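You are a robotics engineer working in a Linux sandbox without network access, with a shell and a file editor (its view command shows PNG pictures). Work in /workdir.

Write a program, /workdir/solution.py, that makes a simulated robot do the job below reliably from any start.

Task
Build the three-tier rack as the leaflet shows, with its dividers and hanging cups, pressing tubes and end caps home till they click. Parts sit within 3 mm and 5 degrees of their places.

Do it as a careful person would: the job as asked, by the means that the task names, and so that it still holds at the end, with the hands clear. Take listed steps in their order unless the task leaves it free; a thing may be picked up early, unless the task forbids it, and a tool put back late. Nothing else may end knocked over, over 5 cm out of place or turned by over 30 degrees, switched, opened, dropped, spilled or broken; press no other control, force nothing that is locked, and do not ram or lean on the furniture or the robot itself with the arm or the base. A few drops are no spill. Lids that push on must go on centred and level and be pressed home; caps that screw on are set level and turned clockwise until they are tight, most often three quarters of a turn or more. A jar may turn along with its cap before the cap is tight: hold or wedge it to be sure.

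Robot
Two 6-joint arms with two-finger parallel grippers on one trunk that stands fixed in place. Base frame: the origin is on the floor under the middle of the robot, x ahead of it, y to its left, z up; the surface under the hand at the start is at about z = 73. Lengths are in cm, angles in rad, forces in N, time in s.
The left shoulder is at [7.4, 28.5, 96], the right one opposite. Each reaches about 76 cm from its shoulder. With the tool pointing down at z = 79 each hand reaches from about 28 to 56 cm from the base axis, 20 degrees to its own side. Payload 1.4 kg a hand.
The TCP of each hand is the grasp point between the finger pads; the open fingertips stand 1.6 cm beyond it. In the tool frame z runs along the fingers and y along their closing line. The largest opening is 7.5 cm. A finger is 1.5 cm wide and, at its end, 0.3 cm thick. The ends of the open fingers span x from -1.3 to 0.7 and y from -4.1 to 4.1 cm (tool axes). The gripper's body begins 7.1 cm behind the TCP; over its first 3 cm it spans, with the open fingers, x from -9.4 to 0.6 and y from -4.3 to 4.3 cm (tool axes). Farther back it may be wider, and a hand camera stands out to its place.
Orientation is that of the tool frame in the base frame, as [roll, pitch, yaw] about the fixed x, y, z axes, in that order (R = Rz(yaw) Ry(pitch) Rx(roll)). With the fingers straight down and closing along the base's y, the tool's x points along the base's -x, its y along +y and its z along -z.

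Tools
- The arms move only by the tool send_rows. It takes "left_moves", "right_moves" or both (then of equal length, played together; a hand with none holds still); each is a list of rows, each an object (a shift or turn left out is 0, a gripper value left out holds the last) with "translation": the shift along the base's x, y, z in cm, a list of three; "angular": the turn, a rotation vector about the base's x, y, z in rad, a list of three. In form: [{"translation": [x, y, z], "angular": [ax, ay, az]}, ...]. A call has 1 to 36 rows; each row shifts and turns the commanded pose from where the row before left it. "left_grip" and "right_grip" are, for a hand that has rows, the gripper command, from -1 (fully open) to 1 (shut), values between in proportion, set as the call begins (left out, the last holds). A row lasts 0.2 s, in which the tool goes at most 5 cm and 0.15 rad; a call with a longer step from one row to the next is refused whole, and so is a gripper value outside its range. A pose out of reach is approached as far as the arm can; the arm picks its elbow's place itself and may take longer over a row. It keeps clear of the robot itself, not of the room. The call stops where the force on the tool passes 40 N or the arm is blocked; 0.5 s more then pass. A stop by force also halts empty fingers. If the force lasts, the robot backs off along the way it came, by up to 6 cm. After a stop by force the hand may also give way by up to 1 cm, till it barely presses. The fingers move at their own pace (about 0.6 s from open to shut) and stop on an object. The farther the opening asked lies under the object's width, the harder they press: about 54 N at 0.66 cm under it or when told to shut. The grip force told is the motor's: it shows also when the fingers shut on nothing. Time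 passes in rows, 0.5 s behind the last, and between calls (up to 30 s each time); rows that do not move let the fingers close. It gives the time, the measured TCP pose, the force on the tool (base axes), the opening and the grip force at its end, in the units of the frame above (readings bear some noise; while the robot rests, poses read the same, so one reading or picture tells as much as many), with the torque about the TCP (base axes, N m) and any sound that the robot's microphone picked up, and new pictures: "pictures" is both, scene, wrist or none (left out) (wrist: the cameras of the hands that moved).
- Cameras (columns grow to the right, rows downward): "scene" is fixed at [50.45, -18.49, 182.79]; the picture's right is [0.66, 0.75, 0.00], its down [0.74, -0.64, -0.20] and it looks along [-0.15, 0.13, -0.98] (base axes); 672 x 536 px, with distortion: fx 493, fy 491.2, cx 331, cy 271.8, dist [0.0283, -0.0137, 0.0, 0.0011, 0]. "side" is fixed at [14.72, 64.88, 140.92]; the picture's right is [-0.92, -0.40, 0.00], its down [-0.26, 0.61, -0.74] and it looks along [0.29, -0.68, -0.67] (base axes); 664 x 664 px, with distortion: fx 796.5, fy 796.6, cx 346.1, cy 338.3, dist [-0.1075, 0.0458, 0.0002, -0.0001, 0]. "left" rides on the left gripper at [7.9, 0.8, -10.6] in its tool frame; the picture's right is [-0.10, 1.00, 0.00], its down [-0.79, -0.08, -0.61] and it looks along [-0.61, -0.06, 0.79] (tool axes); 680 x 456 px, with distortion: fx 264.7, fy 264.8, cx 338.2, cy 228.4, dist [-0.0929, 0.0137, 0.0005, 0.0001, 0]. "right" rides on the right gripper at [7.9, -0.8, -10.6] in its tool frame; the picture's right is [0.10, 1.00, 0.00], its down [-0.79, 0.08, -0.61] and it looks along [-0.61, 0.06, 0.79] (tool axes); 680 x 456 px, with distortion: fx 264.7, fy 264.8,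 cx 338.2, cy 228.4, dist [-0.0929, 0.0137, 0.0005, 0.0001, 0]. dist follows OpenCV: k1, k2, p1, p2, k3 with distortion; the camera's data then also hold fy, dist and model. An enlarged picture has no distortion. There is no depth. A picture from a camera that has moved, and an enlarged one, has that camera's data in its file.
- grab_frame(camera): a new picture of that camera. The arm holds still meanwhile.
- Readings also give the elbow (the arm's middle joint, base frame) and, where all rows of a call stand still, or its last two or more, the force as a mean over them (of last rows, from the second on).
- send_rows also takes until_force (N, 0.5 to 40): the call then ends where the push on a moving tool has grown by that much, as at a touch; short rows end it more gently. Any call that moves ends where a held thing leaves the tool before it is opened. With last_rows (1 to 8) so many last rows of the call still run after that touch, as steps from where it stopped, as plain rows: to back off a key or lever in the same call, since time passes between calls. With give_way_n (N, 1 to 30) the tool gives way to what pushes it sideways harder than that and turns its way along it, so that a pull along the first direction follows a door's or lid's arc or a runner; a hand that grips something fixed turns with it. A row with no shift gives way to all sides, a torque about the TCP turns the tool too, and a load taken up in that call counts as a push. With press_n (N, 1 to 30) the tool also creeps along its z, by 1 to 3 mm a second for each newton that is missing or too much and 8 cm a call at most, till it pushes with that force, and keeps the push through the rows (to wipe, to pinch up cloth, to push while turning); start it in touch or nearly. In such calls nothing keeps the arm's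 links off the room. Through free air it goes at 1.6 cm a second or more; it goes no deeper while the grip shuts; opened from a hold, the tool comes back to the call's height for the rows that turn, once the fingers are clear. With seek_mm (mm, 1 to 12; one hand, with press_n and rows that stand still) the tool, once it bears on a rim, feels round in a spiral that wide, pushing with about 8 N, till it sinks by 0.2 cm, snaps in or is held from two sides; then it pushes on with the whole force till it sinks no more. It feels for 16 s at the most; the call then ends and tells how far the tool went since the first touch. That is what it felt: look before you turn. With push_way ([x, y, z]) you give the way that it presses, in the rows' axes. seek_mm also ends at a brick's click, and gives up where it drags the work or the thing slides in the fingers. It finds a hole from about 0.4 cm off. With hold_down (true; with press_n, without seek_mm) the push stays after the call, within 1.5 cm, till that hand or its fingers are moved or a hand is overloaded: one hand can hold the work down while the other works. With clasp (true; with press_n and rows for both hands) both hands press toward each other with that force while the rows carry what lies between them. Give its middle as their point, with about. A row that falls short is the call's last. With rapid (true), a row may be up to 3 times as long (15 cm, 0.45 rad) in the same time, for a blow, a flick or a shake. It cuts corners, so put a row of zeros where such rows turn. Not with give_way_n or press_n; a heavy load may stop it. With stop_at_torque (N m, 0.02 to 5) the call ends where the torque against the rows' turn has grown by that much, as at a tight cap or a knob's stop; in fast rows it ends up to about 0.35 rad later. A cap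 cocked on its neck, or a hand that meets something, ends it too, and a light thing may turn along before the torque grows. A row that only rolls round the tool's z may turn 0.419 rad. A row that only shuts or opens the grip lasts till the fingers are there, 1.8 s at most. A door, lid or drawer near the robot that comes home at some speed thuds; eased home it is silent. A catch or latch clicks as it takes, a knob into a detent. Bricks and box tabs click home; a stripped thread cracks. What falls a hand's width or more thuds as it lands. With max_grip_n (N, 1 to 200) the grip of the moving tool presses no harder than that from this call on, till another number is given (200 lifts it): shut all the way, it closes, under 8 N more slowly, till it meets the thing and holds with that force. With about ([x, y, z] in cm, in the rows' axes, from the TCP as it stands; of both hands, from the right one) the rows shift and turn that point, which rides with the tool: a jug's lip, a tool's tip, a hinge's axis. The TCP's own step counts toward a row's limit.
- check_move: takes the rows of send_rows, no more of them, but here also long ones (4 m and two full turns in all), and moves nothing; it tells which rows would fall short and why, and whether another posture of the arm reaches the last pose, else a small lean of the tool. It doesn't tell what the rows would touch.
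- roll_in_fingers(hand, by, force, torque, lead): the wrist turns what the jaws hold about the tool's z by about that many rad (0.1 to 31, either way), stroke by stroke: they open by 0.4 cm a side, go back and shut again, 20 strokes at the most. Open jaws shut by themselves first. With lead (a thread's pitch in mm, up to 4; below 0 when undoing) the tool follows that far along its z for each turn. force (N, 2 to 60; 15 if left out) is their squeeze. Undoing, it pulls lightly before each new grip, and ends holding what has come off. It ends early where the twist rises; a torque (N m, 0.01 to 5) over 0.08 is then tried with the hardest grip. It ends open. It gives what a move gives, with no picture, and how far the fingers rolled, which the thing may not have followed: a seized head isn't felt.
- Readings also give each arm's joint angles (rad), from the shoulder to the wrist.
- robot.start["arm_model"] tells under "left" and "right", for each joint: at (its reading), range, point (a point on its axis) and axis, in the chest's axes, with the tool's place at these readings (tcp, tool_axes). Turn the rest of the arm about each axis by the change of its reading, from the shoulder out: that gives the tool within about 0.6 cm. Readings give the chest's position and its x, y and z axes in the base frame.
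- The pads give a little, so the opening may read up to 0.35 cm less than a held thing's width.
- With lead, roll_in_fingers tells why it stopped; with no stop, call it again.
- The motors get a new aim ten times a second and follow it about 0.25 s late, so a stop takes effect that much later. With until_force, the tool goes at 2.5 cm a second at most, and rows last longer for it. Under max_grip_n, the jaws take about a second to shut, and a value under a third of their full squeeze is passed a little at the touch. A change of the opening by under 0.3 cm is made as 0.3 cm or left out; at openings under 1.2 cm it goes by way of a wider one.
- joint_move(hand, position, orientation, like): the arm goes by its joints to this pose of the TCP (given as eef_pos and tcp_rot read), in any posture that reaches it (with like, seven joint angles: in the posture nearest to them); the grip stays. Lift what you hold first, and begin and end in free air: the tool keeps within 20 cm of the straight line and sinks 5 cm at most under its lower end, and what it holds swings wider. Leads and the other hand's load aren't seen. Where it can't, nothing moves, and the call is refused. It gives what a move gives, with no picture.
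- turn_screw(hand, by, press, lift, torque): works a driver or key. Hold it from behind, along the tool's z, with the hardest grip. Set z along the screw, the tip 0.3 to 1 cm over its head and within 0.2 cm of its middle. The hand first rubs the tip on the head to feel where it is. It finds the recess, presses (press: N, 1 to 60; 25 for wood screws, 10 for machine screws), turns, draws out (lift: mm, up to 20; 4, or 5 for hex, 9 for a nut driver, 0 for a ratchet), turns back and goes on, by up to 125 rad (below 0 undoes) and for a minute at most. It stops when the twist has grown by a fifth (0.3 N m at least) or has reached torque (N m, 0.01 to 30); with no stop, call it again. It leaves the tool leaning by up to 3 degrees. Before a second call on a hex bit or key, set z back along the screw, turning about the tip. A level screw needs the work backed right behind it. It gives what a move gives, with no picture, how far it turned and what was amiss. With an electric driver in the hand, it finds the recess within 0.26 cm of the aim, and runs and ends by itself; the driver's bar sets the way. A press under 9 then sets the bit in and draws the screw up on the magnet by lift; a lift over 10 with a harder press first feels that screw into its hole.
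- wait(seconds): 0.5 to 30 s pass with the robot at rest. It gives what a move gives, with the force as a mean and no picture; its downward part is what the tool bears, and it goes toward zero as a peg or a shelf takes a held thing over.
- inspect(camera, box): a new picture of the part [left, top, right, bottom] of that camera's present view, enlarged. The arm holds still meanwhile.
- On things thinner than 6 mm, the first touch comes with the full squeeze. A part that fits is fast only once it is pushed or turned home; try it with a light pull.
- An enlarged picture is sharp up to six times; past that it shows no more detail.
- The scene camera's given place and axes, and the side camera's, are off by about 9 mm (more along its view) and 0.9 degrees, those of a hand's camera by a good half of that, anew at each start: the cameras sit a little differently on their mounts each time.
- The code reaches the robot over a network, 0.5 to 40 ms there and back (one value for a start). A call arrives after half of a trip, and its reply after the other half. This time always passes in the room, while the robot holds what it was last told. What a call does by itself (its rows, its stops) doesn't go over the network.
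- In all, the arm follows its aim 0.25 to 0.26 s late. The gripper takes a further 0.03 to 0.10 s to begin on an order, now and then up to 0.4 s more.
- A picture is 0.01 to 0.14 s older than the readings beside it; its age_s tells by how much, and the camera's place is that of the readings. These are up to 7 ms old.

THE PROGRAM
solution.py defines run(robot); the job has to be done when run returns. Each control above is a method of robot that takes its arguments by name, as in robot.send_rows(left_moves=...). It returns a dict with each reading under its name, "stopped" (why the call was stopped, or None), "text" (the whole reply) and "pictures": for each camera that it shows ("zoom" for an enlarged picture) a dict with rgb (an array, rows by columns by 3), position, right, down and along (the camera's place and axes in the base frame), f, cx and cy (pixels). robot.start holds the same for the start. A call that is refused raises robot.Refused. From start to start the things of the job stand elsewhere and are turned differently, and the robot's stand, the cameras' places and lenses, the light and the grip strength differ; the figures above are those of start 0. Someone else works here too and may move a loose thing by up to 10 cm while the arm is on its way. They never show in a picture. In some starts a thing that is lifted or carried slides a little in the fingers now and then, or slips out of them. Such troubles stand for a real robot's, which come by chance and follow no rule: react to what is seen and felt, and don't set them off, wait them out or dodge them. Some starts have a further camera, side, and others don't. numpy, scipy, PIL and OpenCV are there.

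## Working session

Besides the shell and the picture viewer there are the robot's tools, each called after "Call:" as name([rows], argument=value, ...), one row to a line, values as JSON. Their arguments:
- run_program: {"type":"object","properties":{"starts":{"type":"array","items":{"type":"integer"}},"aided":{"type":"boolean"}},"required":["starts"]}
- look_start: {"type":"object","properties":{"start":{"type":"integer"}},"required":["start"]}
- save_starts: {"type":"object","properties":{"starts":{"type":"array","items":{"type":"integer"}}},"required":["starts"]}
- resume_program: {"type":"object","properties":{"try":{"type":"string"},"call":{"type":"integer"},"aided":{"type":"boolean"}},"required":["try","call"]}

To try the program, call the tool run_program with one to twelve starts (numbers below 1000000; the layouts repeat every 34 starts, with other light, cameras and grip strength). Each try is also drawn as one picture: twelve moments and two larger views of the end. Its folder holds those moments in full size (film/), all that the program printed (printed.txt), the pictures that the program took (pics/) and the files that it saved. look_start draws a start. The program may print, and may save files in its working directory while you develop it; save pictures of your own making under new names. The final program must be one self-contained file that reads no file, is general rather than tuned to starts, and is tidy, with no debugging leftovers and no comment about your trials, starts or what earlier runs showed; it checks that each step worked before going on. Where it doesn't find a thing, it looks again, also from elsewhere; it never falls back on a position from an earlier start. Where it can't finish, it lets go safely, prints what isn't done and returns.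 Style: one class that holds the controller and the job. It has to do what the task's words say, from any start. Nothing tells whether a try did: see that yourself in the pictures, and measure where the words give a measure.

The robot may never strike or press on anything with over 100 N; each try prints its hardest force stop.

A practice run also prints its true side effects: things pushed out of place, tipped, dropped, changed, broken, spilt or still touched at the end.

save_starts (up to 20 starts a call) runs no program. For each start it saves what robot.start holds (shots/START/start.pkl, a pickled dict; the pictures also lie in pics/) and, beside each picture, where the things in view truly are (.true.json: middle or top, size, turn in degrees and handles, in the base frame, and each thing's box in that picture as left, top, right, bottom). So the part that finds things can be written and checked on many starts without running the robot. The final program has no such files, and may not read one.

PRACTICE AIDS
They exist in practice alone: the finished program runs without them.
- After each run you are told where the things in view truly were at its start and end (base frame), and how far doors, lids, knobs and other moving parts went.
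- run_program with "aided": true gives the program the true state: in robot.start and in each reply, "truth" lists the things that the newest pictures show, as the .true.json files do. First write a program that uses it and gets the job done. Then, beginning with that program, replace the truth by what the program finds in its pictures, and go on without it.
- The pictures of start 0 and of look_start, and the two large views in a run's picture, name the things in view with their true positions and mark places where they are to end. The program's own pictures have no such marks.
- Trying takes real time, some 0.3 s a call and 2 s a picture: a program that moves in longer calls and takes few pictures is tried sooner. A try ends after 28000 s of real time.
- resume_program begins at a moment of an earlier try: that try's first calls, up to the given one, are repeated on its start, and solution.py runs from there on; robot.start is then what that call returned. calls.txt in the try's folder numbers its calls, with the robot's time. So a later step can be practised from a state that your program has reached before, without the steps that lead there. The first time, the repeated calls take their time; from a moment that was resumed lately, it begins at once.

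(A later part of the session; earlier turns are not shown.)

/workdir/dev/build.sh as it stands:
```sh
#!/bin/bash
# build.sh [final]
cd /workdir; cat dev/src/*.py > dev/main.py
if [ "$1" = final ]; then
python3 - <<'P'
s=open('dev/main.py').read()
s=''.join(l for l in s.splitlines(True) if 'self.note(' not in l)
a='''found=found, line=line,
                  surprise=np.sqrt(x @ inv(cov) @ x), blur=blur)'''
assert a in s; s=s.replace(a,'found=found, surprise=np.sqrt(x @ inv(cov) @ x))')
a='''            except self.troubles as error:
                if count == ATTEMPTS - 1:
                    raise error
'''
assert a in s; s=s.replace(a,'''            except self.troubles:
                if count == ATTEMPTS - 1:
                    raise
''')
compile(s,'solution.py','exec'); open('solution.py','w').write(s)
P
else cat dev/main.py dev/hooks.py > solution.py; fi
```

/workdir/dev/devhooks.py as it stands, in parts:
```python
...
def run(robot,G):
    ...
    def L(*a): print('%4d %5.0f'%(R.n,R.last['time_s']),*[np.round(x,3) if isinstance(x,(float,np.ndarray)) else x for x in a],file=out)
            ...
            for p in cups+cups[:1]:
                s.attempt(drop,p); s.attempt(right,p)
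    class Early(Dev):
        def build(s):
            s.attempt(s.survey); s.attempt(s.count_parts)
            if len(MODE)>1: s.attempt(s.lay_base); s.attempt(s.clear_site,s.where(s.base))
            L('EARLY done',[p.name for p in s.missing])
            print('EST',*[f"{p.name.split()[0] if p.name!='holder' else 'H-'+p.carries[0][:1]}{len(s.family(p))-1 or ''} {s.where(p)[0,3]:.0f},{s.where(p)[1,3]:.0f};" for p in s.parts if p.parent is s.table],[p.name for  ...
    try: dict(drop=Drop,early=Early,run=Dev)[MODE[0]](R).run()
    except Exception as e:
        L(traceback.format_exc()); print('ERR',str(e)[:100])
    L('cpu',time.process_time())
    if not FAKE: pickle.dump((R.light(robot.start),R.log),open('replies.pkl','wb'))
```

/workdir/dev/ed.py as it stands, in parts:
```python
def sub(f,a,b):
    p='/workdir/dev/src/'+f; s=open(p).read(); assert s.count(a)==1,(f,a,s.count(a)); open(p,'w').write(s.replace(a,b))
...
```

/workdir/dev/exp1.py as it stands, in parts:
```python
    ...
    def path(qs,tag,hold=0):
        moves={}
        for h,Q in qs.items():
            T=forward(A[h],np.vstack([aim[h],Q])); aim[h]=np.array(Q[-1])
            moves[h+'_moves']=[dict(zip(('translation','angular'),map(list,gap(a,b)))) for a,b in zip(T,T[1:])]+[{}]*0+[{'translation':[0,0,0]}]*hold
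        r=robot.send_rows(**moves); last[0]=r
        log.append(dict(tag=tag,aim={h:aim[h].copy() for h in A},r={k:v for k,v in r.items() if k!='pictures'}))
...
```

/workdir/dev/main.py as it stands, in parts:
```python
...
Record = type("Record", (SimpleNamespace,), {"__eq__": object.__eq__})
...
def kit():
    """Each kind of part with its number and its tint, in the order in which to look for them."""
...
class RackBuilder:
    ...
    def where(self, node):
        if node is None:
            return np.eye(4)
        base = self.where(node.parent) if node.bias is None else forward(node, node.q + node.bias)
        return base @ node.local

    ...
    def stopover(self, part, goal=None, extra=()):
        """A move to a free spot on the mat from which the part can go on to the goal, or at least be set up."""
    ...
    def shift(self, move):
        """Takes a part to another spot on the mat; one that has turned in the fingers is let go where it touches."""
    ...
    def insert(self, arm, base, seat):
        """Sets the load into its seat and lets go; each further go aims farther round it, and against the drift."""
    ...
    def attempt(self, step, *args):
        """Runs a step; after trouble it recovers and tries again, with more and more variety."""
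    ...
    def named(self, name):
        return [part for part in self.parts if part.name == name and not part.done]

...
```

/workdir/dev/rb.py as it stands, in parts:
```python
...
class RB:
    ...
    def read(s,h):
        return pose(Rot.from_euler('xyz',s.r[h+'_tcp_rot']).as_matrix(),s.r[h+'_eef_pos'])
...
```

```bash
cd /workdir; cat dev/src/d_parts.py; cat dev/src/g_job.py
```

```text
# ---------------------------------------------------------------- the kit

HOOKS = [pose((x, 7.2, TRAY_HEIGHT - 4.62), np.pi * UP) for x in (-4, 4)]
ON_SIDE = [(0, 90, 0)]


def grasps(places, yaws, tilts, width, deep=0.3, cost=0.0, turn=(0, 0, 0), play=2.0, slew=0):
    """(open tool's pose, shut tool's pose, width, opening, cost) for each place, which lies deep beyond the TCP.

    With slew the fingers come askew by so many degrees, and turn the part into line as they shut.
    """
    def tool(place, yaw, tilt):
        return pose(place, np.multiply(turn, DEG)) @ downward(yaw * DEG, tilt * DEG) @ pose((0, 0, -deep))

    return [(tool(place, yaw + slew, tilt), tool(place, yaw, tilt), width, width + play, cost + ((tilt - 15) / 60) ** 2)
            for place, yaw, tilt in product(places, yaws, tilts)]


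def resting(body, *turns):
    """The poses in which a body lies on the mat's origin, one for each rotation vector in degrees."""
    poses = [pose(turn=np.multiply(turn, DEG)) for turn in turns]
    return np.array([shifted(T, -np.r_[apply(T, body.centre)[:2], apply(T, body.points)[:, 2].min()]) for T in poses])


def kind(body, turns, holds, way, force, rests=((0, 0, 0),), ribs=(), tight=2, spare=()):
    """A kind of part.

    turns are the poses in which it looks the same, and holds its grasps; the
    spare ones only serve to move it about. It goes into its seat through the
    poses of way, and clicks at less than force if that is not zero. On that
    way it needs a fine aim along its first tight axes. By itself it lies on
    the mat as the first of rests has it, and after a fall as any of them.
    """
    points, opening = hand_skin(1)
    own = [(np.eye(4), body), *ribs]
    holds = [(*hold, bar) for group, bar in ((holds, 0), (spare, np.inf)) for hold in group
             if clearance(apply(hold[0], points + opening * max(hold[2] + 1.2, hold[3] - 0.8)), own).min() > 0.3]
    fields = zip(("entries", "tools", "widths", "openings", "costs", "bars"), map(np.array, zip(*holds)))
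    return dict(shape=body, skin=skin(body.points, 1.0), turns=np.array(turns), way=way, force=force,
                rests=resting(body, *rests), tight=tight, grasps=Record(**dict(fields)))


def spins(count):
    return [pose(turn=UP * 2 * np.pi * k / count) for k in range(count)]


def raised(*heights):
    return [pose(height * UP) for height in heights]


def tray_kind(ribs, between):
    """It is taken by an end wall, or by a long wall between the dividers' ribs."""
    tilts = range(-20, 51, 10)
    holds = grasps([(7.875, 0, 2.7)], (90, -90), tilts, 0.25)
    for x, (sign, yaw) in product(between, ((1, 0), (-1, 180))):
        holds += grasps([(sign * x, 5.375, 2.7)], [yaw], tilts, 0.25, cost=abs(x) / 10)
    ribs = [fence(pose((x, 5, 0)), (-0.55, -1, 0), (0.55, 0.3, 3.4)) for x in ribs]
    return kind(tray_shape(), spins(2), holds, raised(1.9, 0.2), 0, ribs=ribs)


def tube_kind(length):
    holds = grasps([(0, 0, length - 2)], [0], range(-60, 91, 10), 1.6)
    holds += grasps([(0, 0, length - 2), (0, 0, length / 2)], [0], range(-90, 91, 10), 1.6, 1.05, 1.0)
    return kind(tube_shape(length), spins(24), holds, raised(2.1, 0.6), 22, ON_SIDE)


def cap_kind():
    """It is taken by its head; lying in a tight spot, also with little play, by its two ends or near its peg."""
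    holds, spare = [], []
    for tilt in range(-50, 91, 10):
        low = 0.6 * np.cos(tilt * DEG) + 0.6 * abs(np.sin(tilt * DEG))
        holds += grasps([(0, 0, 0.3 + low)], [0], [tilt], 2.1, 1.0)
        holds += grasps([(0, 0, 0.3 + low)], [0], [tilt], 2.1, 1.15, 1.5, play=0.9) if tilt > 20 else []
    for play, cost in (2, 1), (0.9, 2):
        for x in (0, 0.4, -0.4):
            spare += grasps([(x, 0, 0.3)], (0, 180), [0], 3.0, 1.15, cost + abs(x) / 2, (90, 0, 0), play)
        spare += grasps([(0, 0, 0.1)], [0], (-100, -90, -75, 75, 90, 100), 2.1, 1.15, cost + 1, play=play)
    return kind(cap_shape(), spins(24), holds, raised(1.8, 0.4), 22, ON_SIDE, spare=spare)


def divider_kind():
    """It has little play, so one corner goes in first and feels for the wall."""
    holds = grasps([(0, 0, 3)], [90], range(-30, 61, 10), 0.4)
    holds += grasps([(0, -2.5, 3)], [90], range(20, 61, 10), 0.4, cost=0.5)
    way = [pose((0, -y, z), (tilt * DEG, 0, 0)) @ pose((0, 5.15, 0)) for y, z, tilt in
           ((5.0, 3.8, 8), (5.0, 2.0, 8), (5.5, 2.0, 8), (5.5, 1.9, 0), (5.25, 0.2, 0))]
    return kind(slab_shape(0.2, 5.15, 4, 0.03), spins(2), holds, way, 0, ON_SIDE, tight=1)


def cup_kind():
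    """It is taken across its body or by a wall; after a fall, aslant so that the hand can turn it up."""
    tilts, spare = range(-30, 61, 10), grasps([(0, -1.575, 4.2)], (0, 180), (46, 54), 0.25, cost=1.5)
    slants = (36, 4.2, 1.5), (44, 4.2, 1.5), (53, 4.2, 1.5), (75, 1.6, 3), (100, 1.6, 3), (128, 0.7, 2), (140, 0.7, 2)
    for side, sign, (tilt, z, cost) in product((1, -1), (1, -1), slants):
        spare += grasps([(0, 1.05 * side, z)], [-90 * side * sign], [sign * tilt], 5.0, cost=cost)
        spare += grasps([(2 * side, 0, min(z, 2.4))], [90 + 90 * side * sign], [sign * tilt], 3.38, cost=cost)
    for slew, x in product((-45, -30, -15, 15, 30, 45), (-0.5, 0.5)):
        spare += grasps([(x, -1.575, 4.3)], (0, 180), (-20, 5, 30, 45, 60), 0.25, 0.7, 2.5, play=3.2, slew=slew)
    holds = grasps([(0, -0.3, 3.5)], (90, -90), tilts, 5.0)
    for sign in (1, -1):
        holds += grasps([(-0.6 * sign, -1.575, 4.0)], [90 - 90 * sign], tilts, 0.25, cost=0.5)
        holds += grasps([(x, -0.35 * sign, 4.0) for x in (2.385, -2.385)], [90 * sign], tilts, 0.25, 0.9, 1.0)
    way = [pose(place) for place in ((0, -1.2, 2.3), (0, 0.25, 2.3), (0, 0.25, 0.7), (0, -0.05, 0.2))]
    rests = (0, 0, 0), (90, 0, 0), (0, 90, 0), (0, -90, 0), (-76.6, 0, 0), (174.5, 0, 0)
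    return kind(cup_shape(), spins(1), holds, way, 0, rests, tight=1, spare=spare)


def holder_kind(a, height, floor, turn, carries):
    """Its edges leave out what its four parts may hide."""
    body, places = slab_shape(a, 9.2, height), np.array([-6.9, -2.3, 2.3, 6.9])
    body.edges = body.edges[abs(body.edges[:, 1, None] - places).min(1) > 1]
    return dict(shape=body, turns=spins(2), rests=resting(body, (0, 0, 0)), carries=carries,
                slots=np.array([pose((0, y, floor), turn * UP) for y in places]))


def kit():
    """Each kind of part with its number and its tint, in the order in which to look for them."""
    upper = tray_kind([0], (2.8, -3.6))
    return {"green tray": (1, "green", upper), "pink tray": (1, "pink", upper),
            "cream tray": (1, PALE, tray_kind((-2.7, 2.7), [-0.5])), "cup": (2, "purple", cup_kind()),
            "holder": (3, "wood", holder_kind(2.2, 1.8, 1.8, 0, ["white tube", "blue tube", "cap"])),
            "divider holder": (1, "wood yellow", holder_kind(2.5, 1.6, 0.6, np.pi / 2, ["divider"])),
            "divider": (4, "yellow", divider_kind()), "blue tube": (4, "blue", tube_kind(7.5)),
            "white tube": (4, PALE, tube_kind(10)), "cap": (4, PALE, cap_kind())}

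    # ------------------------------------------------------------ choosing grasps and views

    def effort(self, arm, tools, openings, obstacles):
        """How awkward each tool pose is to come to and to leave; infinite where it can't be done."""
        poses = np.stack([tools, tools @ pose((0, 0, -BACK)), shifted(tools, BACK * UP)])
        q = inverse(arm, poses.reshape(-1, 4, 4)).reshape(3, -1, 6)
        worst = strain(arm, q).max(0)
        cost = np.where((worst < 1 + 0.15 * self.variety) & (abs(q - q[0]).max((0, 2)) < 1), 2 * worst, np.inf)
        points, opening = hand_skin(arm.side)
        for angles in q[:2]:
            good = np.flatnonzero(cost < np.inf)
            for i in np.array_split(good, len(good) // 200 + 1) if len(good) else ():
                hand = points + opening * openings[i, None, None]
                room = self.room(arm, angles[i], hand, obstacles, 0.07 - 0.03 * self.variety)
                cost[i] += np.where(room > 0, 1.5 * np.exp(-room.clip(0) / 0.5), np.inf)
        return cost

    def options(self, arm, part, poses, holds=None, extra=()):
        """For each pose of a part and each hold, the least effort of an arm and the tool pose for it.

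        Without holds, it goes through the ways of taking the part.
        """
        holds = holds or Record(tools=part.grasps.entries, openings=part.grasps.openings)
        tools = np.array(poses)[:, None] @ part.turns[:, None, None] @ holds.tools
        openings = np.broadcast_to(holds.openings, tools.shape[:3]).ravel()
        obstacles = self.obstacles(arm, part, other=False) + list(extra)
        cost = self.effort(arm, tools.reshape(-1, 4, 4), openings, obstacles).reshape(tools.shape[:3])
        best = cost.argmin(0), *np.indices(cost.shape[1:])
        return cost[best], tools[best]

    def holds(self, arm, part):
        """The grasps that an arm has or can get on a part, with their effort and their present tool poses."""
        if part.parent is arm:
            return Record(tools=inv(part.local)[None], widths=[arm.width], openings=[arm.opening], costs=np.zeros(1),
                          bars=0, starts=[self.where(arm)])
        (cost,), (starts,) = self.options(arm, part, [self.where(part)])
        cost += part.grasps.costs + self.variety * self.rng.random(len(cost))
        fields = dict(vars(part.grasps), costs=cost, starts=starts)
        return Record(**{name: values[cost < np.inf] for name, values in fields.items()})

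    def moves(self, part, goals, seating=True):
        """For each goal, the best way of taking a part there with one grasp; a spare one won't do for seating."""
        best = [Record(cost=np.inf)] * len(goals)
        for arm in [part.parent] if part.parent.bias is not None else self.arms:
            holds = self.holds(arm, part)
            if len(holds.costs) == 0:
                continue
            costs, tools = self.options(arm, part, goals, holds)
            for k, cost in enumerate(costs + holds.costs + (holds.bars if seating else 0)):
                i = cost.argmin()
                if cost[i] < best[k].cost:
                    best[k] = Record(cost=cost[i], arm=arm, part=part, tool=holds.tools[i], width=holds.widths[i],
                                     opening=holds.openings[i], start=inv(self.where(part)) @ holds.starts[i],
                                     goal=tools[k, i] @ inv(holds.tools[i]))
        return best

    def taking(self, part, extra):
        """The least effort of taking a part where it is, with some more obstacles."""
        return min((self.options(arm, part, [self.where(part)], extra=extra)[0] + part.grasps.costs).min()
                   for arm in self.arms)

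    def onward(self, part, spots, goals, bars, extra):
        """The effort of taking a part from each spot to any of the goals; high if that needs a further stop."""
        best = np.full(len(spots), np.inf)
        for arm in self.arms:
            taking = self.options(arm, part, spots, extra=extra)[0] + part.grasps.costs
            placing = self.options(arm, part, goals, part.grasps, extra)[0].min(0) + bars
            best = np.minimum(best, (taking + np.minimum(placing, 10)).min(1))
        return best

    def spots(self, part, rest, extra):
        """Random poses in which a part can rest on the mat, each with how tight it is there."""
        places = self.rng.uniform(-1, 1, (2000, 3)) * (*MAT, np.pi)
        spots = np.array([pose((x, y, 0), yaw * UP) for x, y, yaw in places]) @ rest
        spots = spots[(abs(carried(spots, part.shape.box)[..., :2]) < np.subtract(MAT, 1)).all((1, 2))]
        spots = self.where(self.table) @ spots
        others = [(self.where(p), p.shape) for p in self.parts if p is not part] + list(extra)
        room = clearance(carried(spots, part.skin[::3]), others, 4).min(1)
        keep = np.flatnonzero(room > np.clip(room.max() - 1, 1, 2.6))[:800 // len(part.turns)]
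        return spots[keep], (4 - room[keep]) / 2

    def stopover(self, part, goal=None, extra=()):
        """A move to a free spot on the mat from which the part can go on to the goal, or at least be set up."""
        goals, bars = [] if goal is None else [goal], part.grasps.bars
        for rest in part.rests:
            spots, costs = self.spots(part, rest, extra)
            moves = self.moves(part, spots, False) if len(spots) else []
            costs += [move.cost for move in moves]
            best = [i for i in np.argsort(costs)[:200 // len(part.turns) + 20] if costs[i] < np.inf]
            costs = costs[best]
            if best and len(goals):
                costs += self.onward(part, spots[best], goals, bars, extra)
            if (costs < np.inf).any():
                return moves[best[costs.argmin()]]
            if np.ndim(bars):
                goals, bars = spots[:60], 0
        if self.variety > 0.8 and part.parent is self.table:
            self.lose(part)
        raise RuntimeError(f"no grasp takes the {part.name} to its place")

    def watch(self, arm, points, busy=()):
        """Takes a hand's camera to where it sees the points, clear of busy shapes and of any holder not yet found."""
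        middle, count = points.mean(0), 1500
        if any("holder" in part.name for part in self.missing):
            busy = [*busy, fence(self.where(self.table), (-MAT[0], -MAT[1], 0), (*MAT, 12))]
        bearing = np.arctan2(*(middle - arm.points[0])[1::-1])
        tools = np.array([downward(yaw, tilt) @ pose(turn=(lean, 0, 0)) for yaw, tilt, lean in
                          self.rng.uniform((bearing - 1.5, -0.3, -0.3), (bearing + 1.5, 1.5, 0.3), (count, 3))])
        sight = self.rng.triangular(20, 20, 48, (count, 1)) * (tools[:, :3, :3] @ unit(np.array([-0.35, 0, 1])))
        tools[:, :3, 3] = middle - sight - tools[:, :3, :3] @ arm.mount[:3, 3]
        tools = np.r_[[self.where(arm)], tools]
        q, obstacles = inverse(arm, tools), self.obstacles(arm) + list(busy)
        good = np.flatnonzero(strain(arm, q) < 0.7)[:600]
        good = good[self.room(arm, q[good], self.bulk(arm), obstacles) > 2.9][:100]
        things = self.obstacles(self.other(arm), other=False) + self.robot_shapes(self.other(arm))
        across = unit(np.cross(middle - self.where(self.other(arm).eye)[:3, 3], UP))
        scores = []
        for i in good:
            back = inv(tools[i] @ arm.eye.local)
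            X = apply(back, points)
            own = back @ tools[i], hand_shape(OPEN, arm.side).solids[:8]
            seen = framed(arm.eye.view, X) & ~hidden(X, [own] + [(back @ T, body.solids) for T, body in things])
            scores.append(seen.mean() + 0.4 * abs(across @ unit(middle - inv(back)[:3, 3]))
                          - norm(X.mean(0)) / 100 + (0.1 - self.variety) * (i == 0))
        return any(i == 0 or self.drive(arm, q[i]) for i in good[np.argsort(scores)[::-1][:3]])

    # ------------------------------------------------------------ handling
< truncated lines 255-351 >
...rts if p is base or p.parent is base and p.name.endswith("tube")]
        self.loosen(self.base, (0.1, 0.1, 0, 0, 0, 0.01))
        for _ in range(4):
            seen = np.any([self.look(each.eye, *mates, part) for each in (arm, self.other(arm))], 0)
            if not seen[:-1].any():
                self.lose(self.base)
                raise RuntimeError("the rack is not where it was")
            if not seen[-1]:
                raise RuntimeError(f"the {part.name} does not show in the fingers")
            T = self.seated(arm, base, seat, part.way[0])
            if norm(gap(T, self.where(arm))[0] * (1, 1, 0.5)) < 0.25:
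                return
            if self.glide(arm, T, pace=0.6)[2] > 0.9:
                raise RuntimeError(f"something is in the {part.name}'s way")
            self.trim(arm)

    def lead_in(self, arm, base, seat, aside):
        """Leads the load into its seat, aiming a little aside; tells whether it got past the rim."""
        part = arm.load
        axes = (self.where(base) @ seat)[:3, :part.tight]
        way = [shifted(self.seated(arm, base, seat, step), axes @ aside[:part.tight]) for step in part.way]
        self.settle(arm, way[0], axes)
        for T in way[1:]:
            if self.glide(arm, T, pace=0.3)[2] > 0.7 and T is not way[-1]:
                return False
        for _ in range(5 * (part.name == "cup")):
            for each in self.arms:
                self.look(each.eye, base, part)
            if self.settle(arm, self.seated(arm, base, seat, part.way[-1]), axes, 0.07):
                break
        return True

    def press(self, arm, base, seat):
        """Pushes the load down, ever harder till it clicks; tells whether it is deep in its seat."""
        part, point, home = arm.load, (self.where(base) @ seat)[:3, 3], self.seated(arm, base, seat)
        down = unit(0.08 * unit((self.where(base)[:3, 3] - point) * (1, 1, 0)) * (part.force > 0) - UP)
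        height = gap(home, self.where(arm))[0][2]
        if height < 0.45 and part.name == "cup":
            return True
        arm.sag = np.zeros(6)
        with suppress(RuntimeError):
            for force in np.arange(3, part.force + 4, 2.5):
                self.push(arm, shifted(home, max(height, 0) * UP), point, force * down)
                height = gap(home, self.where(arm))[0][2]
                if self.clicked or height > 0.8 and force > 5 or height < -1.2:
                    break
        self.push(arm, shifted(home, max(height, 0) * UP), point, 2 * self.clicked * down)
        return -1.2 < height < 0.5

    def regrip(self, arm, base, seat):
        """Takes the load higher up while it stands in its seat, lest the fingers bear on the rim."""
        part = arm.load
        self.grip(arm, arm.opening)
        self.glide(arm, shifted(self.seated(arm, base, seat), 0.55 * UP))
        self.grip(arm, 0)
        self.put(part, arm, inv(self.where(arm)) @ self.where(base) @ seat @ pose(0.15 * UP), GRIPPED)
        if arm.width < arm.hold / 2:
            self.release(arm, base)
            raise RuntimeError(f"the fingers missed the {part.name}")

    def go_home(self, arm, base, seat, aside):
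        """One go at setting the load into its seat; tells whether it is home."""
        clicks, self.clicked = arm.load.force > 0, False
        try:
            deep = self.lead_in(arm, base, seat, aside) and self.press(arm, base, seat)
            if deep and clicks and not self.clicked:
                self.note("REGRIP", arm.load.name)
                self.regrip(arm, base, seat)
                self.press(arm, base, seat)
        except RuntimeError:
            if not (clicks and self.clicked and arm.load):
                raise
        return self.clicked if clicks else deep

    def insert(self, arm, base, seat):
        """Sets the load into its seat and lets go; each further go aims farther round it, and against the drift."""
        part, turn, drift = arm.load, self.rng.uniform(0, 2 * np.pi), np.zeros(2)
        self.approach(arm, base, seat)
        for go in range(5):
            self.line_up(arm, base, seat)
            aside = 0.1 * go ** 0.5 * np.array([np.cos(turn + 2.4 * go), np.sin(turn + 2.4 * go)])
            if self.go_home(arm, base, seat, aside - drift):
                part.done = part.force > 0
                self.release(arm, base)
                if part.done and not self.clicked:
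                    part.done = False
                    raise RuntimeError(f"the {part.name} has come loose")
                return
            if not part.force:
                drift += 0.7 * np.clip((inv(self.where(base) @ seat) @ self.where(part))[:2, 3] - aside, -0.3, 0.3)
            self.note("AGAIN", part.name, drift)
            self.glide(arm, shifted(self.seated(arm, base, seat, part.way[0]), 0.8 * UP), pace=0.6)
            self.loosen(part, np.multiply(SLIPPED, 0.3))
        raise RuntimeError(f"the {part.name} does not go in")

    def shows_seated(self, eye, part):
        """Whether a picture shows a part where it is thought to be, and no better askew."""
        view = self.portrait(eye, [part.parent, part])
        if view is None or not self.refine(view, part.parent):
            return False
        fit, wide = self.fit(view, part), self.fit(view, part, part, ASKEW)
        if fit is None or fit.quality < 0.6 or wide and better(wide, fit) > 0.15:
            return False
        self.update(fit.H, fit.info, fit.pull, fit.floor)
        return True

    def check(self, part, seat, eyes):
        """Makes sure by sight that a part sits in its seat; a cup may also be off along its wall."""
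        part.done = False
        self.put(part, part.parent, seat, (0.04, 0.04, 0.04, 0.01, 0.01, 0.005))
        self.cov[part.slot.start, part.slot.start] += 0.06 * (part.name == "cup")
        for arm in [None] + self.arms:
            if arm:
                self.watch(arm, apply(self.where(part), part.skin[::5]))
                eyes = [arm.eye, self.other(arm).eye]
            if any([self.shows_seated(eye, part) for eye in eyes]):
                off = (inv(seat) @ part.local)[0, 3]
                self.note("seated", part.name, eyes[0].name, self.where(part.parent)[1, 0] * np.array([seat[0, 3], off * seat[0, 0]]), gap(seat, part.local)[0][1:])
                if abs(off) > 0.17 + self.variety / 15:
                    part.lead -= 0.6 * off
                    raise RuntimeError(f"the {part.name} sits {abs(off):.1f} cm beside its place")
                part.done = True
                return
        self.loosen(part, ASKEW)
        if not any([self.look(each.eye, part.parent, part)[1] for each in self.arms]):
            self.lose(part)
        raise RuntimeError(f"the {part.name} does not sit in its place")

    def install(self, name, base, seat, favourite=None):
        """Brings a part of that name into a seat of the base, unless one has clicked in there."""
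        part = self.occupant(base, seat)
        if part and part.done:
            return part
        move = self.fetch(name, self.where(base) @ seat, favourite)
        arm, part, seat = move.arm, move.part, inv(self.where(base)) @ move.goal
        self.pick(move)
        self.insert(arm, base, seat @ pose((part.lead, 0, 0)))
        if not part.done:
            self.check(part, seat, [arm.eye, self.other(arm).eye])
        self.put(part, base, seat, SEATED)
        return part

    def recover(self):
        """Gets the hands clear, gives up a grasp that keeps failing, and looks for what is missing."""
        for arm in self.arms:
            if arm.load and arm.width < arm.hold / 2:
                self.lose(arm.load)
                arm.load = None
            if self.room(arm, (arm.q + arm.bias)[None], self.bulk(arm), self.obstacles(arm))[0] < 1.2:
                with suppress(RuntimeError):
                    self.withdraw(arm)
            if arm.load and arm.load.name != "divider" and self.variety > 1:
                with suppress(RuntimeError):
                    self.shift(self.stopover(arm.load))
        self.review(self.scene, *(arm.eye for arm in self.arms))
        self.search_everywhere()
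        if self.base in self.missing and self.base.done:
            raise RuntimeError("the rack is not to be found")

    def attempt(self, step, *args):
        """Runs a step; after trouble it recovers and tries again, with more and more variety."""
        for count in range(ATTEMPTS):
            self.variety = 2 * count / ATTEMPTS
            try:
                if count:
                    self.recover()
                return step(*args)
            except self.troubles as error:
                self.note("TROUBLE", repr(error))
                if count == ATTEMPTS - 1:
                    raise error

    # ------------------------------------------------------------ the job

    def named(self, name):
        return [part for part in self.parts if part.name == name and not part.done]

    def choose_site(self):
        """Where on the mat's near side the rack stands free and both arms reach its top."""
        mat = self.where(self.table)
        sites = np.array([pose((max(mat[0, 3] - MAT[0] + 7.5, 34), y, mat[2, 3]), np.pi / 2 * UP)
                          for y in mat[1, 3] + np.arange(-30, 30)])
        others = [(self.where(part), part.shape) for part in self.parts if part.name not in ("cream tray", "cup")]
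        room = clearance(carried(sites, self.base.skin[::3]), others, 5).min(1)
        return sites[(abs(sites[:, 1, 3] + 1) + 2 * np.exp(3 - room)).argmin()]

    def clear_site(self, site):
        """Moves loose parts away that the rack would hem in, and sets up a fallen cup while there is room."""
        rack = [fence(site, (-11, -6.4, 0), (11, 6.4, 3 * TRAY_HEIGHT + 18.5))]
        top = site @ pose((0, 0, 2 * TRAY_HEIGHT + 17.5))
        goals = {"cup": top @ HOOKS[0], "cap": top @ pose((*SOCKETS[-1], TRAY_HEIGHT))}
        for arm in self.arms:
            if arm.load:
                self.shift(self.stopover(arm.load, extra=rack * (arm.load is not self.base)))
        for cup in self.named("cup") * 2:
            if self.where(cup)[2, 2] < 0.9 and self.taking(cup, []) < np.inf:
                self.shift(self.stopover(cup, goals["cup"]))
        for part in self.named("cup") + [cap for cap in self.named("cap") if cap.parent is self.table]:
            free, hemmed = (self.taking(part, extra) for extra in ([], rack))
            near = clearance(apply(self.where(part), part.skin), rack).min() < 1.7
            if near and not self.base.done or hemmed > free + (1.5 if self.base.done else 0.3):
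                self.shift(self.stopover(part, goals[part.name], rack))

    def lay_base(self):
        site = self.choose_site()
        self.clear_site(site)
        self.shift(self.fetch("cream tray", site))
        self.base.done = True

    def install_lying(self, name, base, seats):
        """Brings each such part that lies on the mat to the seat that is easiest for it."""
        for part in self.named(name):
            if part.parent is self.table:
                free = [seat for seat in seats if not self.occupant(base, seat)]
                costs = [move.cost for move in self.moves(part, self.where(base) @ free)]
                if min(costs) < np.inf:
                    self.attempt(self.install, name, base, free[np.argmin(costs)], part)

    def merge_top(self, tray):
        """Makes one shape of the top tray, its caps and the tubes under it, which fits more surely."""
        posts = [part for part in self.parts if part.name in ("cap", "blue tube")]
        pieces = [(self.relative(part, tray)[0][:3, 3], part.shape) for part in [tray] + posts]
        tray.shape = shape([body.edges + np.r_[place, np.zeros(7), place] for place, body in pieces],
                           *(s.points + place for place, body in pieces for s in body.solids))
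        self.parts = [part for part in self.parts if part not in posts]

    def check_cups(self, tray, seats):
        """Checks both cups from above with the hands clear; one that was found off its place is hung anew."""
        cups = [self.install("cup", tray, seat) for seat in seats]
        for arm in self.arms:
            self.park(arm)
        for cup, seat in zip(cups, seats):
            self.check(cup, seat, [self.scene])

    def build(self):
        """The leaflet's steps in their order."""
        self.attempt(self.survey)
        self.attempt(self.count_parts)
        self.attempt(self.lay_base)
        self.attempt(self.clear_site, self.where(self.base))
        base = self.base
        for ribs, post, length, tray in (((-2.7, 2.7), "white tube", 10, "green tray"),
                                         ([0], "blue tube", 7.5, "pink tray"), ([0], "cap", 0, None)):
            for x in ribs:
                self.attempt(self.install, "divider", base, pose((x, 0, TRAY_FLOOR)))
            seats = [pose((*socket, TRAY_HEIGHT)) for socket in SOCKETS]
            shoulder = self.arms[post != "white tube"].points[0]
            self.install_lying(post, base, seats)
            for seat in sorted(seats, key=lambda seat: -norm((self.where(base) @ seat)[:3, 3] - shoulder)):
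                self.attempt(self.install, post, base, seat)
            if tray:
                base = self.attempt(self.install, tray, base, pose((0, 0, TRAY_HEIGHT + length)))
        self.merge_top(base)
        seats = pose(turn=np.pi * UP * (self.where(base)[0, 1] > 0)) @ HOOKS
        for seat in seats:
            self.attempt(self.install, "cup", base, seat)
        self.attempt(self.check_cups, base, seats)

    def lower(self, arm):
        """Lowers the load till it touches something, and lets go."""
        T = self.where(arm)
        height = apply(T, self.bulk(arm))[:, 2].min() - self.where(self.table)[2, 3]
        aims = self.aim_for(arm, np.array([shifted(T, -depth * UP) for depth in np.linspace(0, height, 36)]))
        with suppress(RuntimeError):
            self.send(arm, aims[strain(arm, aims) < strain(arm, aims[0]) + 1.3], until_force=10)
        self.release(arm, self.table)

    def finish(self):
        """Lays down what a hand still holds, on a free spot if it can, and takes both hands aside."""
        for arm in self.arms:
            with suppress(*self.troubles):
                if arm.load:
                    self.shift(self.stopover(arm.load))
            with suppress(*self.troubles):
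                if arm.load:
                    self.lower(arm)
        for arm in self.arms:
            with suppress(*self.troubles):
                self.park(arm)

    def run(self):
        try:
            self.build()
        except self.troubles as error:
            undone = [part.name for part in self.nodes if part.name in self.kit and "holder" not in part.name
                      and not part.done]
            print(f"Stopped, as {error}. Not in place: {', '.join(undone)}.")
        self.finish()


def run(robot):
    RackBuilder(robot).run()
```

```bash
cd /workdir; sed -n '/# -* handling/,/def line_up/p' dev/src/g_job.py; cat dev/hooks.py
```

```text
    # ------------------------------------------------------------ handling

    def shun(self, move, trouble):
        """Gives up a move, and makes its grasp a worse choice for that part."""
        part, same = move.part, np.isclose(move.part.grasps.tools, move.tool).all((1, 2))
        part.grasps = Record(**dict(vars(part.grasps), costs=part.grasps.costs + 1.5 * same))
        raise RuntimeError(f"the fingers {trouble} the {part.name}")

    def pick(self, move):
        """Takes the part of a move, unless it is held already."""
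        arm, part = move.arm, move.part
        if arm.load is part:
            return
        arm.opening = move.opening
        self.grip(arm, arm.opening)
        self.travel(arm, self.where(part) @ move.start @ pose((0, 0, -BACK)))
        shown = [p for p in self.parts if p is part.parent] + [part]
        for back in (2.5, 0):
            self.loosen(part, (0.1, 0.1, 0.02, 0.003, 0.003, 0.01))
            seen = self.look(arm.eye, *shown)
            if not seen[-1] and back:
                self.lose(part if seen[0] else self.root(part))
                raise RuntimeError(f"the {part.name} is not where it was")
            T = self.where(part) @ move.start @ pose((0, 0, -back))
            if not back:
                self.trim(arm)
            miss = self.glide(arm, T)
        if norm(miss) > 0.7:
            self.shun(move, "do not get to")
        self.settle(arm, T, np.eye(3), 0.25, 2)
        miss = (inv(self.where(arm)) @ T)[:3, 3] * (1, 0, 1)
        self.grip(arm, 0)
        if not max(move.width - 0.4, 0.08) < arm.width < move.width + 0.3:
            self.shun(move, "missed")
        self.put(part, arm, shifted(inv(move.tool), miss), GRIPPED)
        arm.load, arm.hold, part.finder = part, arm.width, None
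        self.withdraw(arm)
        self.look(arm.eye, part)

    def release(self, arm, base):
        part, arm.load = arm.load, None
        self.attach(part, base)
        self.loosen(part, (0.1, 0.1, 0.1, 0.02, 0.02, 0.02))
        self.withdraw(arm)

    def shift(self, move):
        """Takes a part to another spot on the mat; one that has turned in the fingers is let go where it touches."""
        self.pick(move)
        arm, part = move.arm, move.part
        self.travel(arm, shifted(move.goal @ inv(part.local), BACK * UP))
        steady, = self.look(arm.eye, part)
        if self.review(self.scene, arm.eye):
            raise RuntimeError("something has been moved")
        if self.glide(arm, shifted(move.goal @ inv(part.local), UP), pace=0.7)[2] < 0.9:
            self.trim(arm)
            self.glide(arm, shifted(move.goal @ inv(part.local), -0.15 * UP), pace=0.3)
        elif steady:
            self.withdraw(arm)
            raise RuntimeError(f"something is in the {part.name}'s way")
        self.release(arm, self.table)
        self.put(part, self.table, inv(self.where(self.table)) @ move.goal, 2 * np.array(RESTING))
        if not self.look(arm.eye, part)[0]:
            self.lose(part)
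            raise RuntimeError(f"the {part.name} is not where it was put")

    def fetch(self, name, goal, favourite=None):
        """The best move of such a part to the goal, after turning it on the mat if need be."""
        def rank(part):
            way = goal[:3, 3] - self.where(part)[:3, 3]
            return norm(way) > 1.5, part is not favourite, norm(way[:2])

        parts = sorted([arm.load for arm in self.arms if arm.load] or self.named(name), key=rank)
        for _ in range(3 * bool(parts)):
            for part in parts:
                move, = self.moves(part, [goal])
                if move.cost < np.inf:
                    return move
            self.shift(self.stopover(parts[0], goal))
        raise RuntimeError(f"no grasp takes the {name} to its place" if parts else f"no {name} is to be found")

    def seated(self, arm, base, seat, way=np.eye(4)):
        """The tool pose at which the load is in its seat, or at a pose on its way there."""
        return self.where(base) @ seat @ way @ inv(arm.load.local)

    def approach(self, arm, base, seat):
        """Brings the load over its seat, and the other hand's camera to where it sees both."""
        part, other = arm.load, self.other(arm)
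        self.travel(arm, shifted(self.seated(arm, base, seat, part.way[0]), 1.8 * UP))
        lowest = part.skin[part.skin[:, 2] < part.skin[:, 2].min() + 2.5]
        points = apply(self.where(base) @ seat @ part.way[0], lowest[self.rng.permutation(len(lowest))[:40]])
        tools = self.seated(arm, base, seat) @ raised(0, -BACK)
        self.grip(other, OPEN)
        self.watch(other, points, [body for q in inverse(arm, tools) for body in self.robot_shapes(arm, q)])

    def line_up(self, arm, base, seat):


import sys; sys.path.insert(0,'/workdir/dev')
from devlib import *
import devhooks
def run(robot): devhooks.run(robot,globals())
```

```bash
cd /workdir; python3 - <<'P'
import sys; sys.path.insert(0,'dev')
from ed import sub
sub('dev/src/d_parts.py','product((-45, -30, -15, 15, 30, 45), (-0.5, 0.5))','product((-30, -15, 15, 30), (-0.5, 0.5))')
s=open('dev/devhooks.py').read()
s=s.replace('''    try: dict(drop=Drop,''','''    class Slew(Dev):
        def build(s):
            s.attempt(s.survey)
            def go(p,ang):
                g=p.grasps; a=np.degrees(np.arccos(np.clip((g.entries[:,:3,1]*g.tools[:,:3,1]).sum(1),-1,1)))
                c=np.where(abs(a-ang)<1,g.costs,np.inf)
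                p.grasps=Record(**dict(vars(g),costs=c+5*s.rng.random(len(c))))
                try: m=s.stopover(p)
                finally: p.grasps=g
                s.shift(m); L('SLEWED',ang)
            for ang in (30,15,30):
                for p in s.named('cup'): s.attempt(go,p,ang)
    try: dict(slew=Slew,drop=Drop,''')
open('dev/devhooks.py','w').write(s)
P
cat dev/ed.py; echo slew > dev/mode.txt; dev/build.sh; python3 - <<'P'
import sys; sys.path.insert(0,'/workdir/dev')
import importlib.util, numpy as np
def load(p,n):
    sp=importlib.util.spec_from_file_location(n,p); m=importlib.util.module_from_spec(sp); sp.loader.exec_module(m); return m
A=load('/workdir/dev/main.py','a'); B=load('/workdir/bak/final_036.py','b')
ka,kb=A.kit(),B.kit()
for k in ka:
    if 'grasps' in ka[k][2]:
        g=ka[k][2]['grasps']; sl=~np.isclose(g.entries,g.tools).all((1,2))
        print(k,len(kb[k][2]['grasps'].tools),(~sl).sum(),sl.sum())
P
```

```text
def sub(f,a,b):
    p='/workdir/dev/src/'+f; s=open(p).read(); assert s.count(a)==1,(f,a,s.count(a)); open(p,'w').write(s.replace(a,b))
def cut(f,a,b,new):
    p='/workdir/dev/src/'+f; s=open(p).read(); i=s.index(a); j=s.index(b,i) if b else len(s); open(p,'w').write(s[:i]+new+s[j:])
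green tray 44 44 0
pink tray 44 44 0
cream tray 24 24 0
cup 86 86 48
divider 15 15 0
blue tube 54 54 0
white tube 54 54 0
cap 46 46 0Traceback (most recent call last):
  File "<stdin>", line 3, in <module>
  File "/workdir/dev/ed.py", line 2, in sub
    p='/workdir/dev/src/'+f; s=open(p).read(); assert s.count(a)==1,(f,a,s.count(a)); open(p,'w').write(s.replace(a,b))
                               ~~~~^^^
FileNotFoundError: [Errno 2] No such file or directory: '/workdir/dev/src/dev/src/d_parts.py'
```

```bash
cd /workdir; python3 - <<'P'
import sys; sys.path.insert(0,'dev')
from ed import sub
sub('d_parts.py','product((-45, -30, -15, 15, 30, 45), (-0.5, 0.5))','product((-30, -15, 15, 30), (-0.5, 0.5))')
s=open('dev/devhooks.py').read()
s=s.replace('''    try: dict(drop=Drop,''','''    class Slew(Dev):
        def build(s):
            s.attempt(s.survey)
            def go(p,ang):
                g=p.grasps; a=np.degrees(np.arccos(np.clip((g.entries[:,:3,1]*g.tools[:,:3,1]).sum(1),-1,1)))
                c=np.where(abs(a-ang)<1,g.costs,np.inf)
                p.grasps=Record(**dict(vars(g),costs=c+5*s.rng.random(len(c))))
                try: m=s.stopover(p)
                finally: p.grasps=g
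                s.shift(m); L('SLEWED',ang)
            for ang in (30,15,30):
                for p in s.named('cup'): s.attempt(go,p,ang)
    try: dict(slew=Slew,drop=Drop,''')
open('dev/devhooks.py','w').write(s)
P
dev/build.sh; grep -c Slew dev/devhooks.py; cat dev/mode.txt
```

```text
2
slew
```

Call:
run_program(starts=[271,272,273,274])

```text
start 271: the program ran to its end; ended at 212 s after 185 calls; force stops 0; side effects: none; picture: runs/038_start271/film.png
truly, at the start (base frame, cm): cream rack tray middle [53.9, 7.1, 75.4], turned -117.0 degrees; green rack tray middle [32.1, 34.6, 75.4], turned -94.0 degrees; pink rack tray middle [37.4, -29.3, 75.4], turned -94.0 degrees; yellow tray divider middle [50.4, 39.4, 76.2], turned -90.0 degrees; yellow tray divider middle [50.4, 34.8, 76.2], turned -90.0 degrees; yellow tray divider middle [50.4, 30.2, 76.2], turned -90.0 degrees; yellow tray divider middle [50.3, 25.6, 76.2], turned -90.0 degrees; purple hanging cup middle [36.0, 14.2, 76.0], turned -60.0 degrees; purple hanging cup middle [31.8, -0.5, 76.0], turned 42.0 degrees; long white tube middle [60.9, 39.4, 80.2], turned -90.0 degrees; long white tube middle [60.9, 34.8, 80.2], turned -90.0 degrees; long white tube middle [60.9, 30.2, 80.2], turned -90.0 degrees; long white tube middle [60.8, 25.6, 80.2], turned -90.0 degrees; short blue tube middle [60.7, -18.6, 79.0], turned -90.0 degrees; short blue tube middle [60.7, -23.2, 79.0], turned -90.0 degrees; short blue tube middle [60.7, -27.8, 79.0], turned -90.0 degrees
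truly, at the end (base frame, cm): cream rack tray middle [53.9, 7.1, 75.4], turned -117.0 degrees; green rack tray middle [32.1, 34.6, 75.4], turned -94.0 degrees; pink rack tray middle [37.4, -29.3, 75.4], turned -94.0 degrees; yellow tray divider middle [50.4, 39.4, 76.2], turned -90.0 degrees; yellow tray divider middle [50.4, 34.8, 76.2], turned -90.0 degrees; yellow tray divider middle [50.4, 30.2, 76.2], turned -90.0 degrees; yellow tray divider middle [50.3, 25.6, 76.2], turned -90.0 degrees; purple hanging cup middle [39.6, 18.5, 76.0], turned -133.0 degrees; purple hanging cup middle [33.5, -2.1, 76.0], turned 144.0 degrees; long white tube middle [60.9, 39.4, 80.2], turned -90.0 degrees; long white tube middle [60.9, 34.8, 80.2], turned -90.0 degrees; long white tube middle [60.9, 30.2, 80.2], turned -90.0 degrees; long white tube middle [60.8, 25.6, 80.2], turned -90.0 degrees; short blue tube middle [60.7, -18.6, 79.0], turned -90.0 degrees; short blue tube middle [60.7, -23.2, 79.0], turned -90.0 degrees; short blue tube middle [60.7, -27.8, 79.0], turned -90.0 degrees

start 272: the program ran to its end; ended at 248 s after 200 calls; force stops 0; side effects: none; picture: runs/038_start272/film.png
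truly, at the start (base frame, cm): cream rack tray middle [40.4, -12.4, 75.4], turned -42.0 degrees; green rack tray middle [24.6, 18.8, 75.4], turned 71.0 degrees; pink rack tray middle [27.0, -38.8, 75.4], turned 88.0 degrees; yellow tray divider middle [40.5, 29.9, 76.2], turned -90.0 degrees; yellow tray divider middle [40.5, 25.3, 76.2], turned -90.0 degrees; yellow tray divider middle [40.5, 20.7, 76.2], turned -90.0 degrees; yellow tray divider middle [40.5, 16.1, 76.2], turned -90.0 degrees; purple hanging cup middle [23.9, -1.9, 76.0], turned -170.0 degrees; purple hanging cup middle [18.7, -14.0, 76.0], turned -1.0 degrees; long white tube middle [51.0, 29.9, 80.2], turned -90.0 degrees; long white tube middle [51.0, 25.3, 80.2], turned -90.0 degrees; long white tube middle [51.0, 20.7, 80.2], turned -90.0 degrees; long white tube middle [51.0, 16.1, 80.2], turned -90.0 degrees; short blue tube middle [51.0, -28.1, 79.0], turned -90.0 degrees; short blue tube middle [51.0, -32.7, 79.0], turned -90.0 degrees; short blue tube middle [51.0, -37.3, 79.0], turned -90.0 degrees
truly, at the end (base frame, cm): cream rack tray middle [40.4, -12.4, 75.4], turned -42.0 degrees; green rack tray middle [24.6, 18.8, 75.4], turned 71.0 degrees; pink rack tray middle [27.0, -38.8, 75.4], turned 88.0 degrees; yellow tray divider middle [40.5, 29.9, 76.2], turned -90.0 degrees; yellow tray divider middle [40.5, 25.3, 76.2], turned -90.0 degrees; yellow tray divider middle [40.5, 20.7, 76.2], turned -90.0 degrees; yellow tray divider middle [40.5, 16.1, 76.2], turned -90.0 degrees; purple hanging cup middle [36.8, 5.6, 76.0], turned -17.0 degrees; purple hanging cup middle [27.9, -19.0, 76.0], turned 114.0 degrees; long white tube middle [51.0, 29.8, 80.2], turned -90.0 degrees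; long white tube middle [51.0, 25.3, 80.2], turned -90.0 degrees; long white tube middle [51.0, 20.7, 80.2], turned -90.0 degrees; long white tube middle [51.0, 16.2, 80.2], turned -90.0 degrees; short blue tube middle [51.0, -28.1, 79.0], turned -90.0 degrees; short blue tube middle [51.0, -32.7, 79.0], turned -90.0 degrees; short blue tube middle [51.0, -37.3, 79.0], turned -90.0 degrees

start 273: the program ran to its end; ended at 203 s after 178 calls; force stops 0; side effects: none; picture: runs/038_start273/film.png
truly, at the start (base frame, cm): cream rack tray middle [46.5, 3.0, 75.4], turned 78.0 degrees; green rack tray middle [26.5, 28.0, 75.4], turned -90.0 degrees; pink rack tray middle [27.8, -25.1, 75.4], turned -66.0 degrees; yellow tray divider middle [40.5, 34.9, 76.2], turned -90.0 degrees; yellow tray divider middle [40.5, 30.3, 76.2], turned -90.0 degrees; yellow tray divider middle [40.5, 25.7, 76.2], turned -90.0 degrees; yellow tray divider middle [40.5, 21.1, 76.2], turned -90.0 degrees; purple hanging cup middle [26.3, 11.5, 76.0], turned -85.0 degrees; purple hanging cup middle [29.8, -0.3, 76.0], turned 84.0 degrees; long white tube middle [51.0, 34.9, 80.2], turned -90.0 degrees; long white tube middle [51.0, 30.3, 80.2], turned -90.0 degrees; long white tube middle [51.0, 25.7, 80.2], turned -90.0 degrees; long white tube middle [51.0, 21.1, 80.2], turned -90.0 degrees; short blue tube middle [51.0, -23.1, 79.0], turned -90.0 degrees; short blue tube middle [51.0, -27.7, 79.0], turned -90.0 degrees; short blue tube middle [51.0, -32.3, 79.0], turned -90.0 degrees
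truly, at the end (base frame, cm): cream rack tray middle [46.5, 3.0, 75.4], turned 78.0 degrees; green rack tray middle [26.5, 28.0, 75.4], turned -90.0 degrees; pink rack tray middle [27.8, -25.1, 75.4], turned -66.0 degrees; yellow tray divider middle [40.5, 34.9, 76.2], turned -90.0 degrees; yellow tray divider middle [40.5, 30.3, 76.2], turned -90.0 degrees; yellow tray divider middle [40.5, 25.7, 76.2], turned -90.0 degrees; yellow tray divider middle [40.5, 21.1, 76.2], turned -90.0 degrees; purple hanging cup middle [27.3, 9.0, 76.0], turned -43.0 degrees; purple hanging cup middle [27.8, -1.6, 76.0], turned 102.0 degrees; long white tube middle [51.0, 34.9, 80.2], turned -90.0 degrees; long white tube middle [51.0, 30.3, 80.2], turned -90.0 degrees; long white tube middle [51.0, 25.7, 80.2], turned -90.0 degrees; long white tube middle [51.0, 21.1, 80.2], turned -90.0 degrees; short blue tube middle [51.0, -23.1, 79.0], turned -90.0 degrees; short blue tube middle [51.0, -27.7, 79.0], turned -90.0 degrees; short blue tube middle [51.0, -32.3, 79.0], turned -90.0 degrees

start 274: the program ran to its end; ended at 236 s after 189 calls; force stops 0; side effects: none; picture: runs/038_start274/film.png
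truly, at the start (base frame, cm): cream rack tray middle [54.3, -17.0, 75.4], turned 75.0 degrees; green rack tray middle [41.5, 18.0, 75.4], turned -90.0 degrees; pink rack tray middle [41.5, -40.0, 75.4], turned -90.0 degrees; yellow tray divider middle [55.5, 24.9, 76.2], turned -90.0 degrees; yellow tray divider middle [55.5, 20.3, 76.2], turned -90.0 degrees; yellow tray divider middle [55.5, 15.7, 76.2], turned -90.0 degrees; yellow tray divider middle [55.5, 11.1, 76.2], turned -90.0 degrees; purple hanging cup middle [36.8, -14.0, 76.0], turned -76.0 degrees; purple hanging cup middle [35.7, -24.7, 76.0], turned 119.0 degrees; long white tube middle [66.0, 24.9, 80.2], turned -90.0 degrees; long white tube middle [66.0, 20.3, 80.2], turned -90.0 degrees; long white tube middle [66.0, 15.7, 80.2], turned -90.0 degrees; long white tube middle [66.0, 11.1, 80.2], turned -90.0 degrees; short blue tube middle [66.0, -33.1, 79.0], turned -90.0 degrees; short blue tube middle [66.0, -37.7, 79.0], turned -90.0 degrees; short blue tube middle [66.0, -42.3, 79.0], turned -90.0 degrees
truly, at the end (base frame, cm): cream rack tray middle [54.3, -17.0, 75.4], turned 75.0 degrees; green rack tray middle [41.5, 18.0, 75.4], turned -90.0 degrees; pink rack tray middle [41.5, -40.0, 75.4], turned -90.0 degrees; yellow tray divider middle [55.5, 24.9, 76.2], turned -90.0 degrees; yellow tray divider middle [55.5, 20.3, 76.2], turned -90.0 degrees; yellow tray divider middle [55.5, 15.7, 76.2], turned -90.0 degrees; yellow tray divider middle [55.5, 11.1, 76.2], turned -90.0 degrees; purple hanging cup middle [38.3, -19.6, 76.0], turned 149.0 degrees; purple hanging cup middle [39.5, -2.8, 76.0], turned -102.0 degrees; long white tube middle [66.0, 24.9, 80.2], turned -90.0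 degrees; long white tube middle [66.0, 20.3, 80.2], turned -90.0 degrees; long white tube middle [66.0, 15.7, 80.2], turned -90.0 degrees; long white tube middle [66.0, 11.1, 80.2], turned -90.0 degrees; short blue tube middle [66.0, -33.1, 79.0], turned -90.0 degrees; short blue tube middle [66.0, -37.7, 79.0], turned -90.0 degrees; short blue tube middle [66.0, -42.3, 79.0], turned -90.0 degrees
```

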